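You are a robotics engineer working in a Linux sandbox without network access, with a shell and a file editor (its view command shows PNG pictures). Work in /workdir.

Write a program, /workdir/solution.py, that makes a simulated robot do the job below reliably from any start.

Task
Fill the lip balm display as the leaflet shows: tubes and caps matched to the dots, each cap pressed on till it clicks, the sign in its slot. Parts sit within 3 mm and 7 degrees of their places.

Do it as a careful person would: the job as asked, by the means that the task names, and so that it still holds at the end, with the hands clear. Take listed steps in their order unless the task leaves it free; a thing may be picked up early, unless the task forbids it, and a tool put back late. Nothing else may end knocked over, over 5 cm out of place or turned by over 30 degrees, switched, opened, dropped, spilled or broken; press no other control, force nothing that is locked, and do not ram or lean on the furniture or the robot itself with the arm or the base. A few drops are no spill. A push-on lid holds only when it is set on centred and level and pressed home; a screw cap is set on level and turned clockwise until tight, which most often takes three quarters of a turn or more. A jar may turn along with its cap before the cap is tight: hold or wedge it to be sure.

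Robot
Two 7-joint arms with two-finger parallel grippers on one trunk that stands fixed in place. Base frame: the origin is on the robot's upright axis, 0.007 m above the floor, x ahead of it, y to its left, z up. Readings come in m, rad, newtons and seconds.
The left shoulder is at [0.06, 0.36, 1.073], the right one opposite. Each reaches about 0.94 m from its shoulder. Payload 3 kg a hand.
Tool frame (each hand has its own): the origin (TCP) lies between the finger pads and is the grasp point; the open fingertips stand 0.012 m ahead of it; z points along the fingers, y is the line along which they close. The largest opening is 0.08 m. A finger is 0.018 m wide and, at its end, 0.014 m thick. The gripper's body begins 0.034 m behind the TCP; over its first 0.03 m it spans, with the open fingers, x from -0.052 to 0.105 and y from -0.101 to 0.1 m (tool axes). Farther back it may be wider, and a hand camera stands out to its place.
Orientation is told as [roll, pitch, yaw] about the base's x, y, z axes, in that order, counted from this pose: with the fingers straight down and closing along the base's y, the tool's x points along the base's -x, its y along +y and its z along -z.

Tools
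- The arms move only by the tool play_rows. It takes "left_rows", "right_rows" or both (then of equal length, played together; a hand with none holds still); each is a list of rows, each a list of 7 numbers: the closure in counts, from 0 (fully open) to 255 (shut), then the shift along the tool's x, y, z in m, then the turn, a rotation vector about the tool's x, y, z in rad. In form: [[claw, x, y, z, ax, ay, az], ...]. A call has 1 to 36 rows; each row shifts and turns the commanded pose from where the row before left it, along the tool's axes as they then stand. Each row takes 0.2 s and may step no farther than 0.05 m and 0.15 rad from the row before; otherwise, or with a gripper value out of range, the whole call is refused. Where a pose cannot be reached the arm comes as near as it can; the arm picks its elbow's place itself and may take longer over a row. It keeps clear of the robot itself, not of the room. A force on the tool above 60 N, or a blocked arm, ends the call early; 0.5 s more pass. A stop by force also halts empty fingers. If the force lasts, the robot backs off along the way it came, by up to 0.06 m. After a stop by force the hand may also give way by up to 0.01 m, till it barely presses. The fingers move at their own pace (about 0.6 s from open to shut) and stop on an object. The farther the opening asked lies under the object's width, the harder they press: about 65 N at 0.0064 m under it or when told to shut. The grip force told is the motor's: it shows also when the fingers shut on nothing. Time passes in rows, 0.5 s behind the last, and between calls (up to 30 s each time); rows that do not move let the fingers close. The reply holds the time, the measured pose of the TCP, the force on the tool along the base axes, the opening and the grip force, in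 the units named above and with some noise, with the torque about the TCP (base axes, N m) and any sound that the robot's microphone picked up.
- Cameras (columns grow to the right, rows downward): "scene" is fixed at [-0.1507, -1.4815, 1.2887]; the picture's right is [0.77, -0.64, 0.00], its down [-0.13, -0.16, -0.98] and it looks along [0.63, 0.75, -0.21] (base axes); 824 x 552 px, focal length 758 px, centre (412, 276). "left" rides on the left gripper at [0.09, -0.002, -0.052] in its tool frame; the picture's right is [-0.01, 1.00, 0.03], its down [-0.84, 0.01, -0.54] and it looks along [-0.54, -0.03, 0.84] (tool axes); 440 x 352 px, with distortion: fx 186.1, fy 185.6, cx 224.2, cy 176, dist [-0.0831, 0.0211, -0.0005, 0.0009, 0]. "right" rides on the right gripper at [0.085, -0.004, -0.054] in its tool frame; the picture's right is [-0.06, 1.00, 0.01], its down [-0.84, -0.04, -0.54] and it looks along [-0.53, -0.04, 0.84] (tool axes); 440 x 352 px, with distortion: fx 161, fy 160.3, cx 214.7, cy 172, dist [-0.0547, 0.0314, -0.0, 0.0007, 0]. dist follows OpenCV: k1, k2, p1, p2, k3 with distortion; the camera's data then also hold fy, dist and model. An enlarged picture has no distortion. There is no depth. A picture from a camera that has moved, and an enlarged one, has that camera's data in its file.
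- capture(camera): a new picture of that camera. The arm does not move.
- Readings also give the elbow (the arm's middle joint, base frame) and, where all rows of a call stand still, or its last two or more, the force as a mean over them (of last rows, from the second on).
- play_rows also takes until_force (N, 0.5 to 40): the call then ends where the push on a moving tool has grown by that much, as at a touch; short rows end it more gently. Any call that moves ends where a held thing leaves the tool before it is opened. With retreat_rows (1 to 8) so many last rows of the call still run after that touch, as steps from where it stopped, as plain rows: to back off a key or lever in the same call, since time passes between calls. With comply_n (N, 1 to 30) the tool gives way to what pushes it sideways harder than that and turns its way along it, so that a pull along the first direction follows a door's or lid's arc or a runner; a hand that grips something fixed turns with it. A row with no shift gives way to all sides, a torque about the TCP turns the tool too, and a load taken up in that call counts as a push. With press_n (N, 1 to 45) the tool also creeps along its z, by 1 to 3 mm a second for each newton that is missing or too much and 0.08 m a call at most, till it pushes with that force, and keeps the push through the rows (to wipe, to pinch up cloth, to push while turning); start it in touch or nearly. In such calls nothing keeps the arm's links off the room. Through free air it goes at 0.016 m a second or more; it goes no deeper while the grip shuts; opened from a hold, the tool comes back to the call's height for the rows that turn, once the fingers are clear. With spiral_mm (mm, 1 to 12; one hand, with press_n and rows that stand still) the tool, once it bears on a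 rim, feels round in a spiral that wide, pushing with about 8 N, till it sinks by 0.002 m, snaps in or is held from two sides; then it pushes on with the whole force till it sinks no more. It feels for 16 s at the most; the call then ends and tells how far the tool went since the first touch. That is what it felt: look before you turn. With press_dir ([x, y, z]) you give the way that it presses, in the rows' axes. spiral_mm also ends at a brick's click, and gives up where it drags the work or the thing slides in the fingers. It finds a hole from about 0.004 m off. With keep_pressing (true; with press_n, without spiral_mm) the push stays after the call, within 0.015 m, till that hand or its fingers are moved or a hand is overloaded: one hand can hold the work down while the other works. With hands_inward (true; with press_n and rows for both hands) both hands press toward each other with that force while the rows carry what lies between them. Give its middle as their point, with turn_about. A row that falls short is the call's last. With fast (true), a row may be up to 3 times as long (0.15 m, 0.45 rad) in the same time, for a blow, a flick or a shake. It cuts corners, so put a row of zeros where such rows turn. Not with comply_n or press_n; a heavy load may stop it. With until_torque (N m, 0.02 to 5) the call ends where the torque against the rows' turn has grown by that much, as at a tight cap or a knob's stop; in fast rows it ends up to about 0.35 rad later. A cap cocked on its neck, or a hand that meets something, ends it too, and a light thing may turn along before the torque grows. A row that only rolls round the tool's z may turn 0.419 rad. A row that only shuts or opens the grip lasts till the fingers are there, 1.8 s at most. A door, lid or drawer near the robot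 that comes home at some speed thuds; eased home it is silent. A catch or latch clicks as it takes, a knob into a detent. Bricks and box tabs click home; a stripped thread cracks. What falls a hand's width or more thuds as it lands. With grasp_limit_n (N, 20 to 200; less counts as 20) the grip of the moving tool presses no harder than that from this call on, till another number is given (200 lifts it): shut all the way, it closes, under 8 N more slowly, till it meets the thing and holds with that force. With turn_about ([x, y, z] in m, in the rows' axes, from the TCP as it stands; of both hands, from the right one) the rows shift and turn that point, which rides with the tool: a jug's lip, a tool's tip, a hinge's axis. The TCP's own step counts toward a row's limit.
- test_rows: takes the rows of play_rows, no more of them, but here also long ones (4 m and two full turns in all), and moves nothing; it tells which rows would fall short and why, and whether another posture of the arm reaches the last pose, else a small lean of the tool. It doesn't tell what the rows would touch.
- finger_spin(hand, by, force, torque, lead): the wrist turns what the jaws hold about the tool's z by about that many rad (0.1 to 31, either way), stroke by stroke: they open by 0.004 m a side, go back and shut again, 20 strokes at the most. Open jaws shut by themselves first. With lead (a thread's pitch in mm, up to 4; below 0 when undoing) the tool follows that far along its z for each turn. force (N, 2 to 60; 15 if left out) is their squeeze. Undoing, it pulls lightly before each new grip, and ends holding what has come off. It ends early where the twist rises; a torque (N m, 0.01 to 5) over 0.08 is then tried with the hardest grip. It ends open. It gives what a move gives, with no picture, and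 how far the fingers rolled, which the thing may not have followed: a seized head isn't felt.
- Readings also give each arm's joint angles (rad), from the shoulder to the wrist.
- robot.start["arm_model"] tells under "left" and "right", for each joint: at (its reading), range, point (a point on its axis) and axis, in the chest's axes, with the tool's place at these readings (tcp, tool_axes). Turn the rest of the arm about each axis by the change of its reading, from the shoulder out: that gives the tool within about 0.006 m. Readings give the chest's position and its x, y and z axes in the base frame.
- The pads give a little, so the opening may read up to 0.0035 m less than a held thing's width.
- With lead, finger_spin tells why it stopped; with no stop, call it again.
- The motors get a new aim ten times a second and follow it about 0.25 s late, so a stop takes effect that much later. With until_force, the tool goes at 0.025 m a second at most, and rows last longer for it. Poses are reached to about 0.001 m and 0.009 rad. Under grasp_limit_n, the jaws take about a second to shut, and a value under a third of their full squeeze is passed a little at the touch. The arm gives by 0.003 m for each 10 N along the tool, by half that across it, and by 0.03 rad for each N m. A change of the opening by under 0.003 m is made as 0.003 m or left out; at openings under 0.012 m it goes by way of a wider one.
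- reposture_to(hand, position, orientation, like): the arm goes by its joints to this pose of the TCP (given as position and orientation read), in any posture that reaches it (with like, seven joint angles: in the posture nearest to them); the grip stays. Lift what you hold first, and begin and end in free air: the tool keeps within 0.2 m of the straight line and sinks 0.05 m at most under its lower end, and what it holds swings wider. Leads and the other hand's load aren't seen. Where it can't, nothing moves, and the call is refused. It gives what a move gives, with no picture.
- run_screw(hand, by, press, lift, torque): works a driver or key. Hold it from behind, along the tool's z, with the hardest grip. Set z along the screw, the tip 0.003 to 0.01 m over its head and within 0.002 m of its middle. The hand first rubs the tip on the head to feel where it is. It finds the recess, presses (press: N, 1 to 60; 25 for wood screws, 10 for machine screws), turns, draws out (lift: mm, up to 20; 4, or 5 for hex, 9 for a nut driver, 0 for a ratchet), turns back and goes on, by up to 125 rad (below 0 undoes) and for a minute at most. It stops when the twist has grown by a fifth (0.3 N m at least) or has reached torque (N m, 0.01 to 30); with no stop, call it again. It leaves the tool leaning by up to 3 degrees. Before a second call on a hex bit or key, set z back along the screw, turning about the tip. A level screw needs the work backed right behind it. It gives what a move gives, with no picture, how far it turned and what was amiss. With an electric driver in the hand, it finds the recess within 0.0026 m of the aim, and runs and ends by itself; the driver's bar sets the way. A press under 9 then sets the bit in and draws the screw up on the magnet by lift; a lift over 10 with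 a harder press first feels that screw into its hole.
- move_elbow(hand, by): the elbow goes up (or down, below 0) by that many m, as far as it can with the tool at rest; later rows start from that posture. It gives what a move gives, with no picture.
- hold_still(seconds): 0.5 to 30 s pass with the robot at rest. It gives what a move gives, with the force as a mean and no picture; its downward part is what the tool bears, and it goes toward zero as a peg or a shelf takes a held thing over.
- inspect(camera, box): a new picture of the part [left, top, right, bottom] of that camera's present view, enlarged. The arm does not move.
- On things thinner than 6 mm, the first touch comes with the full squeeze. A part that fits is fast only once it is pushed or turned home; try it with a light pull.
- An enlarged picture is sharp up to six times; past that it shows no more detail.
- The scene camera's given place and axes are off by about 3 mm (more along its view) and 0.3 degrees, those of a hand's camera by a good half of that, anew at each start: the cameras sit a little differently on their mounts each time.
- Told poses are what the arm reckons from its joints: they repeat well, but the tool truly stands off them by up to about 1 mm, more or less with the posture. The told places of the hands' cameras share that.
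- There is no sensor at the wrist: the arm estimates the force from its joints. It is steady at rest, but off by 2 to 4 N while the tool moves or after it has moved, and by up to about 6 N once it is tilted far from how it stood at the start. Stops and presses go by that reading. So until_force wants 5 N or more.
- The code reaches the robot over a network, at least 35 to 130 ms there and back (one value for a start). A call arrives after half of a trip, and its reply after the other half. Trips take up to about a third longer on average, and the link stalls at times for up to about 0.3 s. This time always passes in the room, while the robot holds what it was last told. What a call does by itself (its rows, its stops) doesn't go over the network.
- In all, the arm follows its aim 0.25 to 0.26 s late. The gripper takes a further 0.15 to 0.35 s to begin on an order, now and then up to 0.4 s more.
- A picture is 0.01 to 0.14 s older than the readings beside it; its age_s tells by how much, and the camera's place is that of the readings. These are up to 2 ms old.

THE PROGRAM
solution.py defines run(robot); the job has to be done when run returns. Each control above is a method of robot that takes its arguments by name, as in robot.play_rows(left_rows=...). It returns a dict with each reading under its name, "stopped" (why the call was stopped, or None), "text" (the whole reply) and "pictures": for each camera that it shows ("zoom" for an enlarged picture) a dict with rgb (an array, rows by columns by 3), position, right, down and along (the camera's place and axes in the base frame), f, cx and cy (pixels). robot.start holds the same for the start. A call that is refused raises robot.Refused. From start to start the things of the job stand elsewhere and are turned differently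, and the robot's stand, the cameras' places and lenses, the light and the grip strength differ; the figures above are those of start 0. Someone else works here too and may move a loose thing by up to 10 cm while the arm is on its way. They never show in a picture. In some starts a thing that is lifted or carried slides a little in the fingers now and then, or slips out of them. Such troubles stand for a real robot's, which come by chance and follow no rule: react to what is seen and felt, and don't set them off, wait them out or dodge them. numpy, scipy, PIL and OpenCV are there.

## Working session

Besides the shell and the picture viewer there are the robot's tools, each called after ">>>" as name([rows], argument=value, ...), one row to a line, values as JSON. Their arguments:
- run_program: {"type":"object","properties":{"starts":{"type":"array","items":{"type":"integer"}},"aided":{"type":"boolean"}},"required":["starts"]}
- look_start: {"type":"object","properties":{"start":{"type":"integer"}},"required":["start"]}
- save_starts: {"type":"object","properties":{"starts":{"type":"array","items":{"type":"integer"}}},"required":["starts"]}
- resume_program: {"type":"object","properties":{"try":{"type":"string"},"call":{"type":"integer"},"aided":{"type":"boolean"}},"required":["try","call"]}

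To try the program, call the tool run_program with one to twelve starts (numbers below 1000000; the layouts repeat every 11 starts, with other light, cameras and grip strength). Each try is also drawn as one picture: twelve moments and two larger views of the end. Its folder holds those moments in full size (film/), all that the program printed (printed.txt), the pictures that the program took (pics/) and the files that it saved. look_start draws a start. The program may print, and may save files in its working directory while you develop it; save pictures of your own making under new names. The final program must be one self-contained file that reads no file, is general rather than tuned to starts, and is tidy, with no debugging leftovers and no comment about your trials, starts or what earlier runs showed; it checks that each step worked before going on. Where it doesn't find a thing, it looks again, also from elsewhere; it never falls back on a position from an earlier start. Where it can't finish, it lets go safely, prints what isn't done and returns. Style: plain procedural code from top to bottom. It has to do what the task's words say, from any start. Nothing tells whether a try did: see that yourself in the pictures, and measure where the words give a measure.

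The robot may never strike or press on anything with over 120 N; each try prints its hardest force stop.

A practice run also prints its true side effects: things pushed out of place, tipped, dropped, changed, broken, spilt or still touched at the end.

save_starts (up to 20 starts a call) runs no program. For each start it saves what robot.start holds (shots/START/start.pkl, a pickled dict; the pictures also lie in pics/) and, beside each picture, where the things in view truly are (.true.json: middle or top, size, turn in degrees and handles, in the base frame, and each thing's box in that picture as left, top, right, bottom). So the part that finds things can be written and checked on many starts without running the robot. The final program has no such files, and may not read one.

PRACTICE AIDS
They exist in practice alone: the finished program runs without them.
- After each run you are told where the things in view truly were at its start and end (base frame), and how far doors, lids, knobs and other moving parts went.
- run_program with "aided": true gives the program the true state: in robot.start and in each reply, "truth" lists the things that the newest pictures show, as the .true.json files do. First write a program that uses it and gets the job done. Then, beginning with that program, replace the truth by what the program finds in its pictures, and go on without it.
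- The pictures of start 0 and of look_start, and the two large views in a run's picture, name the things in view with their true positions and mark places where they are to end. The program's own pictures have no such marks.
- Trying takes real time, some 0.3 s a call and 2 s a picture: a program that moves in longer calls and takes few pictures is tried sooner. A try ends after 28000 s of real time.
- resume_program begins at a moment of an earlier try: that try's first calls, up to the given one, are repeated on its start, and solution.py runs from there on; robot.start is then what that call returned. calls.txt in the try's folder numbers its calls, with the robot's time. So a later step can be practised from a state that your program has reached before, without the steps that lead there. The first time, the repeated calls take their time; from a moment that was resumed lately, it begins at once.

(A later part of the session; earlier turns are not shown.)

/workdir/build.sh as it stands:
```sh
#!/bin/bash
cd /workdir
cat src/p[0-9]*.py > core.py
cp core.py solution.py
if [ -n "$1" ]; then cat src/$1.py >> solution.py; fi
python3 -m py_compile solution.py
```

```bash
cd /workdir && sed -n 290,560p src/p6_steps.py
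```

```text
    measure_in_hand(arm, look_at(robot, arm, [(thing, held_pose(arm)), (thing, goal)], 0.03))
    move(robot, arm, [straight_over(arm, goal[0] + 0.009 * UP)], 0.03)
    measure_in_hand(arm, look_at(robot, arm, [(thing, held_pose(arm))], 0.015))
    move(robot, arm, [straight_over(arm, goal[0] + 0.005 * UP)])
    for force in (5, 8):
        lower_till_touch(robot, arm, held_pose(arm)[0][2] - goal[0][2] + 0.005, force)
        if held_pose(arm)[0][2] < goal[0][2] + 2 * MM:
            break
    world["loose"][thing] = np.r_[held_pose(arm)[0][:2], world["mat"]], np.eye(3)
    world["relayed"].append(thing)
    let_go(robot, arm, opening(thing[0], PICK_SPARE))
    rise(robot, arm, 0.035)


# ---------------------------------------------------------------- putting in the sign

def watch(robot, watcher, point):
    """Put the free hand's camera in front of the sign that has its lower edge at this point."""
    place = point + (-0.255, watcher["side"] * 0.11, 0.135)
    watcher["claw"] = 0
    travel(robot, watcher, (place, tool_axes(np.arctan2(*(point - place)[1::-1]), 0.25)))


def view_of_sign(robot, arm, pose):
    """A picture of the sign and the stand.  Its camera is shifted to agree with the stand's known pose."""
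    view = look_at(robot, arm, [(STAND, world["stand"]), (SIGN, pose)], 0.008)
    seen, share = fit_pose([view], STAND, world["stand"], 0.003, (0, 0, 0.01), 0.004)
    if share < 0.5:
        raise RuntimeError("the stand is not seen")
    view["eye"] = view["eye"] + seat_of(SIGN)[0] - placed(seen, (SLOT_X, 0, SLOT_TOP - SLOT_DEPTH))
    return view


def measure_sign_in_hand(arm, view):
    """Find from the front how the sign sits between the pads, which may have let it slide or turn."""
    before, hidden = held_pose(arm), hidden_test(SIGN)
    x, y, z = before[1].T

    def adjusted(pose, numbers):
        return shifted(turned_about(pose, arm["at"][0], numbers[2] * x), numbers[0] * y + numbers[1] * z)

    results = []
    for swing, slide in product((0, -10, 10, -20, 20, -32, 32), (0, -8, -16, 6)):
        start = adjusted(before, (0, slide * MM, swing * DEG))
        numbers, share, _ = fit_outline([view], lambda n, _: sign_outline(adjusted(start, n), view, True),
                                        (0.006, 0.005, 0.1), 0.01, hidden)
        results.append((share, adjusted(start, numbers)))
        if share > 0.7:
            break
    share, pose = max(results, key=lambda each: each[0])
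    if share < 0.4:
        raise RuntimeError("the sign is not seen in the hand")
    arm["in_hand"] = in_frame(arm["at"], pose)


def near_end(arm):
    """Which of the held sign's ends is on the side of the hand's camera: 1 for the left one, -1 for the right one."""
    return np.sign(arm["in_hand"][1][0, 1])


def measure_near_end(arm, view):
    """Correct the sign's place across its face by the end that the holding hand sees edge on."""
    before, end = held_pose(arm), near_end(arm) * SIGN_HALF_LENGTH
    x = before[1][:, 0]

    def outline(numbers, _):
        return [line(*placed(shifted(before, (numbers[0] + face * numbers[1]) * x), [(face, end, 1), (face, end, 6)]),
                     face * x, "light", 10) for face in (-1.2, 1.2)]

    if abs((view["eye"] - before[0]) @ before[1][:, 1]) > size(SIGN_HALF_LENGTH + 8):
        numbers, share, count = fit_outline([view], outline, (1.5 * MM, 0.2 * MM), 0.003, hidden_test(SIGN))
        if share > 0.7 and count > 12:
            arm["in_hand"] = in_frame(arm["at"], shifted(before, numbers[0] * x))


def corner_depths(robot, arm):
    """Look how deep in the slot the held sign's two lower corners are."""
    measure_sign_in_hand(arm, view_of_sign(robot, other_arm(arm), held_pose(arm)))
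    ends = placed(held_pose(arm), [(0, -SIGN_HALF_LENGTH, 0), (0, SIGN_HALF_LENGTH, 0)])
    return slot_entry(0, 0)[0][2] - ends[:, 2]


def hand_over(robot, giver):
    """Pass the sign to the other hand in free air."""
    taker = other_arm(giver)
    park(robot, taker)
    travel(robot, giver, tool_holding((np.array([0.69, 0, world["mat"]]), np.eye(3)), giver["in_hand"]))
    watch(robot, taker, held_pose(giver)[0])
    measure_sign_in_hand(giver, look_at(robot, taker, [(SIGN, held_pose(giver))], 0.025))
    park(robot, taker)
    _, in_hand = plan_take_over(giver)
    if in_hand is None:
        raise RuntimeError("there is no room for the other hand on the sign")
    grasp = tool_holding(held_pose(giver), in_hand)
    taker["claw"] = claw_for(SIGN_OPENING)
    travel(robot, taker, drawn_back(grasp, 0.05))
    play(robot, taker, [grasp], 0.004, until_force=8)
    if np.linalg.norm(taker["at"][0] - grasp[0]) > 4 * MM:
        raise RuntimeError("the other hand did not reach the sign")
    grip(robot, taker, SIGN)
    taker.update(held=SIGN, in_hand=in_hand)
    let_go(robot, giver, SIGN_OPENING)
    move(robot, giver, [drawn_back(giver["aim"], 0.05)], 0.01)
    park(robot, giver)


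def carry_sign(robot, arm):
    """Bring the held sign over its slot, with the other hand watching.  Returns the lean that the reach calls for."""
    park(robot, other_arm(arm))
    for _ in range(3):
        cost, lean = best_lean(arm, arm["in_hand"], obstacles(seat_of(SIGN)[0], SIGN))
        if cost == np.inf:
            break
        travel(robot, arm, tool_holding(slot_entry(lean, 0), arm["in_hand"]))
        if check_stand(look_at(robot, arm, [(STAND, world["stand"])], 0.04)):
            move(robot, arm, [tool_holding(slot_entry(lean, -0.03), arm["in_hand"])], 0.02)
            watch(robot, other_arm(arm), seat_of(SIGN)[0])
            corner_depths(robot, arm)
            return lean
    raise RuntimeError("the slot is out of reach")


def enter_slot(robot, arm, lean, aside):
    """Put one corner into the slot, bring it to the slot's end, then level the sign and lower it.

    Returns whether it went in; if not, it is lifted clear again.
    """
    dip, depth = near_end(arm) * 4 * DEG, depth_at(lean)
    move(robot, arm, [tool_holding(slot_entry(lean, -0.008, dip, 0.003), arm["in_hand"])], 0.01)
    view = look_at(robot, arm, [(STAND, world["stand"])])
    if not check_stand(view):
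        raise RuntimeError("the stand has moved")
    corner_depths(robot, arm)
    measure_near_end(arm, view)
    start = shifted(slot_entry(lean, -0.003, dip, 0.003), aside * world["stand"][1][:, 0])
    move(robot, arm, [tool_holding(shifted(start, 0.002 * UP), arm["in_hand"])])
    corner = (0, near_end(arm) * SIGN_HALF_LENGTH, 0)
    play(robot, arm, [shifted(arm["aim"], placed(start, corner) - placed(held_pose(arm), corner))], still=2)
    as_aimed = in_frame(arm["aim"], slot_entry(lean, -0.003, dip, 0.003))

    def go(*entries, **options):
        play(robot, arm, [tool_holding(slot_entry(lean, *entry), as_aimed) for entry in entries], 0.004, **options)

    go((0.005, dip, 0.003), until_force=6)
    depths = corner_depths(robot, arm)
    if depths.max() > 2.5 * MM:
        go((0.005, dip, -0.8 * MM), (0.006, dip / 2, -0.8 * MM))
        go((min(depth, 0.009),), (depth + 0.003 * (lean < 4 * DEG),), until_force=7)
        depths = corner_depths(robot, arm)
        if depths.min() > 0.5 * depth and depths.max() > depth - 4 * MM:
            return True
    move(robot, arm, [shifted(arm["aim"], (max(depths.max(), 0) + 0.008) * start[1][:, 2])], 0.01)
    return False


def insert_sign(robot, arm):
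    """Stand the held sign in its slot and let go."""
    lean = carry_sign(robot, arm)
    if not any(enter_slot(robot, arm, lean, aside * MM) for aside in (0, 0, -1.3, 1.3, -2.6, 2.6)):
        raise RuntimeError("the sign would not go into its slot")
    world["loose"][SIGN] = held_pose(arm)
    let_go(robot, arm, SIGN_OPENING)
    move(robot, arm, [shifted(arm["aim"], 0.035 * slot_entry(lean, 0)[1][:, 2])], 0.01)


def confirm_sign(robot):
    """Look whether the sign stands right in its slot.  If not it stays a loose thing, to be taken again."""
    views = [view_of_sign(robot, arm, world["loose"][SIGN]) for arm in arms.values()]
    fits = [fit_pose(views, SIGN, start, (0.003, 0.002, 0.008), (0.03, 0.15, 0.02), 0.008)
            for start in (world["loose"][SIGN], seat_of(SIGN))]
    pose, share = max(fits, key=lambda each: each[1])
    if share < 0.4:
        raise RuntimeError("the sign is not seen in its slot")
    world["loose"][SIGN] = pose
    if is_in_place(SIGN, pose):
        del world["loose"][SIGN]
        world["done"].add(SIGN)


# ---------------------------------------------------------------- the job

def is_finished(thing):
    return thing in world["done"] and (thing[0] != "cap" or thing in world["clicked"])


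def unfinished():
    """What is still to do in each of the leaflet's steps, leaving out the steps that are complete."""
    steps = [[thing for thing in step if not is_finished(thing)] for step in LEAFLET_STEPS]
    return [step for step in steps if step]


def work_on(robot, things):
    """Take one of these things a stage further toward its place."""
    holder = next((arm for arm in arms.values() if arm["held"]), None)
    unpressed = [thing for thing in things if thing in world["done"]]
    found = [thing for thing in things if thing in world["loose"]]
    if holder and holder["held"] == SIGN:
        at_slot, _ = best_lean(holder, holder["in_hand"], obstacles(seat_of(SIGN)[0], SIGN))
        if at_slot > least_slot_cost() + HANDOVER_COST:
            hand_over(robot, holder)
        else:
            insert_sign(robot, holder)
            confirm_sign(robot)
    elif holder and holder["held"] in things and holder["tries_left"]:
        holder["tries_left"] -= 1
        fit_part(robot, holder)
    elif holder:
        set_down(robot, holder)
    elif unpressed:
        press_cap(robot, unpressed[0])
    elif found == [SIGN]:
        pick_sign(robot)
    elif found:
        pick_part(robot, sorted(found, key=lambda thing: thing not in world["relayed"]))
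    else:
        raise RuntimeError("not found: " + ", ".join(named(thing) for thing in things))


def draw_back(robot):
    """Lift both hands and take them back from the work."""
    for arm in sorted(arms.values(), key=lambda each: each["at"][0][0]):
        try:
            park(robot, arm)
        except (RuntimeError, robot.Refused) as trouble:
            print("Trouble while drawing back:", trouble)


def run(robot):
    # The mat's height and the kit's scale begin as rough guesses, which the first survey replaces.
    world.update(mat=0.75, scale=1.0, stand=None, far=0.0, clicks=0,
                 loose={}, done=set(), clicked=set(), relayed=[], missed=[])
    start_arms(robot)
    surveyed, fewest_left, stages, troubles = False, np.inf, 0, 0
    while stages < 24 and troubles < 7:
        try:
            if not surveyed:
                for arm in arms.values():
                    if not arm["camera_shift"].any() and not arm["held"]:
                        calibrate_camera(robot, arm)
                survey(robot)
                surveyed = True
            if not unfinished():
                break
            work_on(robot, unfinished()[0])
        except (RuntimeError, robot.Refused) as trouble:
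            print("Trouble:", trouble)
            surveyed, troubles = False, troubles + 1
            draw_back(robot)
        stages += 1
        if sum(map(len, unfinished())) < fewest_left:
            fewest_left, stages, troubles = sum(map(len, unfinished())), 0, 0
    for arm in arms.values():
        if arm["held"] and arm["held"] != SIGN:
            try:
                set_down(robot, arm)
            except (RuntimeError, robot.Refused) as trouble:
                print("Trouble while setting down:", trouble)
    draw_back(robot)
    missing = [named(thing) for step in unfinished() for thing in step]
    print("Not done: " + ", ".join(missing) if missing else "The display is filled.")
```

```bash
cd /workdir && ./build.sh debug && cat lg.sh && ls runs | tail -5
```

```text
#!/bin/bash
# lg.sh run from to : log lines between robot times
awk -v a=${2:-0} -v b=${3:-99999} '{t=substr($1,2,length($1)-2)+0; if(t>=a&&t<=b) print}' runs/$1/log.txt | grep -v "   press" | cut -c1-${W:-175}
017_start10
017_start19
017_start8
018_start8
019_start10
```

>>> run_program(starts=[8,10,6,3], aided=true)

```text
start 8: the program ran to its end; ended at 783 s after 498 calls; force stops 0; side effects: none; picture: runs/020_start8/film.png
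truly, at the start (base frame, m): lip balm display stand middle [0.806, 0.076, 0.766], turned -69.0 degrees; open lip balm tube middle [0.74, 0.222, 0.769], turned -2.0 degrees; open lip balm tube middle [0.805, 0.33, 0.769], turned -77.0 degrees; open lip balm tube middle [0.77, 0.25, 0.769], turned 163.0 degrees; open lip balm tube middle [0.813, 0.267, 0.769], turned 147.0 degrees; open lip balm tube middle [0.8, 0.209, 0.769], turned 143.0 degrees; open lip balm tube middle [0.82, 0.298, 0.769], turned -81.0 degrees; open lip balm tube middle [0.778, 0.302, 0.769], turned -102.0 degrees; header sign middle [0.904, -0.167, 0.78], turned 93.0 degrees; lip balm cap middle [0.76, -0.21, 0.748], turned 176.0 degrees; lip balm cap middle [0.819, -0.114, 0.748], turned 91.0 degrees; lip balm cap middle [0.837, -0.27, 0.748], turned 179.0 degrees; lip balm cap middle [0.802, -0.196, 0.748], turned -119.0 degrees; lip balm cap middle [0.75, -0.171, 0.748], turned -117.0 degrees; lip balm cap middle [0.823, -0.169, 0.748], turned -154.0 degrees; lip balm cap middle [0.754, -0.133, 0.748], turned 101.0 degrees
truly, at the end (base frame, m): lip balm display stand middle [0.806, 0.076, 0.766], turned -69.0 degrees; open lip balm tube middle [0.793, 0.136, 0.794], turned 113.0 degrees; open lip balm tube middle [0.808, 0.098, 0.794], turned 23.0 degrees; open lip balm tube middle [0.823, 0.06, 0.794], turned 123.0 degrees; open lip balm tube middle [0.837, 0.022, 0.794], turned -153.0 degrees; open lip balm tube middle [0.762, 0.103, 0.78], turned 46.0 degrees; open lip balm tube middle [0.777, 0.065, 0.78], turned -61.0 degrees; open lip balm tube middle [0.792, 0.026, 0.78], turned -172.0 degrees; header sign middle [0.847, 0.091, 0.818], turned 111.0 degrees; lip balm cap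 middle [0.793, 0.136, 0.819], turned -124.0 degrees; lip balm cap middle [0.808, 0.098, 0.819], turned -165.0 degrees; lip balm cap middle [0.823, 0.06, 0.819], turned -119.0 degrees; lip balm cap middle [0.837, 0.022, 0.819], turned -150.0 degrees; lip balm cap middle [0.762, 0.103, 0.806], turned -157.0 degrees; lip balm cap middle [0.777, 0.065, 0.806], turned -134.0 degrees; lip balm cap middle [0.792, 0.026, 0.806], turned 102.0 degrees
[43] Trouble: the left arm was stopped: stopped in row 11 (left hand): the held thing left the tool; the commanded pose is now the measured one
[47] Trouble while drawing back: the red tube is no longer between the fingers
[258] Trouble: the yellow cap is not seen in its place
[782] The display is filled.

start 10: the program ran to its end; ended at 324 s after 235 calls; force stops 0; side effects: none; picture: runs/020_start10/film.png
truly, at the start (base frame, m): lip balm display stand middle [0.777, 0.019, 0.777], turned -93.0 degrees; open lip balm tube middle [0.769, 0.311, 0.779], turned -154.0 degrees; open lip balm tube middle [0.834, 0.335, 0.779], turned 172.0 degrees; open lip balm tube middle [0.822, 0.212, 0.779], turned 94.0 degrees; open lip balm tube middle [0.747, 0.257, 0.779], turned -43.0 degrees; open lip balm tube middle [0.744, 0.222, 0.779], turned -17.0 degrees; open lip balm tube middle [0.831, 0.26, 0.779], turned -1.0 degrees; open lip balm tube middle [0.806, 0.181, 0.779], turned -158.0 degrees; header sign middle [0.897, -0.224, 0.791], turned 91.0 degrees; lip balm cap middle [0.802, -0.211, 0.757], turned 132.0 degrees; lip balm cap middle [0.738, -0.256, 0.757], turned -71.0 degrees; lip balm cap middle [0.802, -0.267, 0.757], turned 45.0 degrees; lip balm cap middle [0.733, -0.165, 0.757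], turned 13.0 degrees; lip balm cap middle [0.808, -0.296, 0.757], turned 85.0 degrees; lip balm cap middle [0.801, -0.166, 0.757], turned -36.0 degrees; lip balm cap middle [0.747, -0.214, 0.757], turned -36.0 degrees
truly, at the end (base frame, m): lip balm display stand middle [0.777, 0.019, 0.777], turned -93.0 degrees; open lip balm tube middle [0.79, 0.083, 0.806], turned -124.0 degrees; open lip balm tube middle [0.833, 0.143, 0.756], turned 129.0 degrees; open lip balm tube middle [0.785, -0.003, 0.806], turned 164.0 degrees; open lip balm tube middle [0.783, -0.047, 0.806], turned -32.0 degrees; open lip balm tube middle [0.744, 0.222, 0.779], turned -17.0 degrees; open lip balm tube middle [0.831, 0.26, 0.779], turned -1.0 degrees; open lip balm tube middle [0.806, 0.181, 0.779], turned -158.0 degrees; header sign middle [0.897, -0.224, 0.791], turned 91.0 degrees; lip balm cap middle [0.802, -0.211, 0.757], turned 132.0 degrees; lip balm cap middle [0.738, -0.256, 0.757], turned -71.0 degrees; lip balm cap middle [0.802, -0.267, 0.757], turned 45.0 degrees; lip balm cap middle [0.733, -0.165, 0.757], turned 13.0 degrees; lip balm cap middle [0.808, -0.296, 0.757], turned 85.0 degrees; lip balm cap middle [0.801, -0.166, 0.757], turned -36.0 degrees; lip balm cap middle [0.747, -0.214, 0.757], turned -36.0 degrees
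[71] Trouble: the orange tube is no longer between the fingers
[160] Trouble: no grasp was found for the orange tube
[179] Trouble: no grasp was found for the orange tube
[206] Trouble: no grasp was found for the orange tube
[234] Trouble: no grasp was found for the orange tube
[260] Trouble: no grasp was found for the orange tube
[286] Trouble: no grasp was found for the orange tube
[311] Trouble: no grasp was found for the orange tube
[324] Not done: orange tube, red cap, orange cap, yellow cap, green cap, blue tube, purple tube, pink tube, blue cap, purple cap, pink cap, sign

start 6: the program ran to its end; ended at 719 s after 483 calls; force stops 0; side effects: none; picture: runs/020_start6/film.png
truly, at the start (base frame, m): lip balm display stand middle [0.785, 0.104, 0.767], turned -103.0 degrees; open lip balm tube middle [0.808, 0.308, 0.77], turned -42.0 degrees; open lip balm tube middle [0.805, 0.412, 0.77], turned 148.0 degrees; open lip balm tube middle [0.729, 0.369, 0.77], turned 146.0 degrees; open lip balm tube middle [0.801, 0.278, 0.77], turned -171.0 degrees; open lip balm tube middle [0.73, 0.318, 0.77], turned -125.0 degrees; open lip balm tube middle [0.734, 0.42, 0.77], turned -43.0 degrees; open lip balm tube middle [0.775, 0.385, 0.77], turned 174.0 degrees; header sign middle [0.887, -0.112, 0.781], turned 93.0 degrees; lip balm cap middle [0.825, -0.069, 0.748], turned -64.0 degrees; lip balm cap middle [0.753, -0.18, 0.748], turned -54.0 degrees; lip balm cap middle [0.779, -0.103, 0.748], turned 154.0 degrees; lip balm cap middle [0.803, -0.04, 0.748], turned 104.0 degrees; lip balm cap middle [0.751, -0.061, 0.748], turned 144.0 degrees; lip balm cap middle [0.812, -0.178, 0.748], turned -101.0 degrees; lip balm cap middle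 [0.806, -0.125, 0.748], turned -167.0 degrees
truly, at the end (base frame, m): lip balm display stand middle [0.785, 0.104, 0.767], turned -103.0 degrees; open lip balm tube middle [0.809, 0.164, 0.796], turned 18.0 degrees; open lip balm tube middle [0.8, 0.123, 0.796], turned 79.0 degrees; open lip balm tube middle [0.79, 0.081, 0.796], turned -164.0 degrees; open lip balm tube middle [0.781, 0.041, 0.796], turned 180.0 degrees; open lip balm tube middle [0.763, 0.153, 0.781], turned 95.0 degrees; open lip balm tube middle [0.754, 0.112, 0.781], turned 7.0 degrees; open lip balm tube middle [0.744, 0.071, 0.781], turned -126.0 degrees; header sign middle [0.828, 0.094, 0.821], turned 77.0 degrees; lip balm cap middle [0.809, 0.164, 0.823], turned 67.0 degrees; lip balm cap middle [0.8, 0.123, 0.823], turned 42.0 degrees; lip balm cap middle [0.79, 0.081, 0.823], turned -154.0 degrees; lip balm cap middle [0.781, 0.041, 0.823], turned 134.0 degrees; lip balm cap middle [0.763, 0.153, 0.808], turned 125.0 degrees; lip balm cap middle [0.754, 0.112, 0.808], turned -127.0 degrees; lip balm cap middle [0.744, 0.071, 0.808], turned 173.0 degrees
[146] Trouble: the orange cap is not under the hand
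[272] Trouble: the yellow cap is not seen in its place
[719] The display is filled.

start 3: the program ran to its end; ended at 860 s after 558 calls; force stops 0; side effects: none; picture: runs/020_start3/film.png
truly, at the start (base frame, m): lip balm display stand middle [0.766, 0.146, 0.768], turned -104.0 degrees; open lip balm tube middle [0.812, 0.296, 0.77], turned -9.0 degrees; open lip balm tube middle [0.797, 0.347, 0.77], turned -14.0 degrees; open lip balm tube middle [0.758, 0.278, 0.77], turned -57.0 degrees; open lip balm tube middle [0.796, 0.375, 0.77], turned 63.0 degrees; open lip balm tube middle [0.716, 0.385, 0.77], turned -31.0 degrees; open lip balm tube middle [0.73, 0.328, 0.77], turned 132.0 degrees; open lip balm tube middle [0.793, 0.423, 0.77], turned -102.0 degrees; header sign middle [0.866, -0.101, 0.781], turned 105.0 degrees; lip balm cap middle [0.749, -0.086, 0.75], turned -110.0 degrees; lip balm cap middle [0.838, -0.078, 0.75], turned 151.0 degrees; lip balm cap middle [0.827, -0.112, 0.75], turned -169.0 degrees; lip balm cap middle [0.825, -0.033, 0.75], turned -74.0 degrees; lip balm cap middle [0.755, -0.155, 0.75], turned 165.0 degrees; lip balm cap middle [0.83, -0.15, 0.75], turned 38.0 degrees; lip balm cap middle [0.742, -0.056, 0.75], turned 103.0 degrees
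truly, at the end (base frame, m): lip balm display stand middle [0.771, 0.145, 0.768], turned -104.0 degrees; open lip balm tube middle [0.794, 0.202, 0.795], turned 0.0 degrees; open lip balm tube middle [0.784, 0.162, 0.795], turned 14.0 degrees; open lip balm tube middle [0.774, 0.123, 0.795], turned -69.0 degrees; open lip balm tube middle [0.765, 0.084, 0.795], turned 121.0 degrees; open lip balm tube middle [0.75, 0.192, 0.781], turned -3.0 degrees; open lip balm tube middle [0.741, 0.152, 0.781], turned -167.0 degrees; open lip balm tube middle [0.731, 0.112, 0.781], turned -40.0 degrees; header sign middle [0.814, 0.134, 0.819], turned 76.0 degrees; lip balm cap middle [0.794, 0.202, 0.821], turned -120.0 degrees; lip balm cap middle [0.784, 0.162, 0.821], turned 76.0 degrees; lip balm cap middle [0.774, 0.123, 0.821], turned -119.0 degrees; lip balm cap middle [0.765, 0.084, 0.821], turned 23.0 degrees; lip balm cap middle [0.75, 0.192, 0.807], turned 173.0 degrees; lip balm cap middle [0.741, 0.152, 0.807], turned 10.0 degrees; lip balm cap middle [0.731, 0.112, 0.807], turned 167.0 degrees
[330] Trouble: the right arm fell 7 mm short
[354] Trouble: the orange cap cannot be put in place as it is held
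[860] The display is filled.
```

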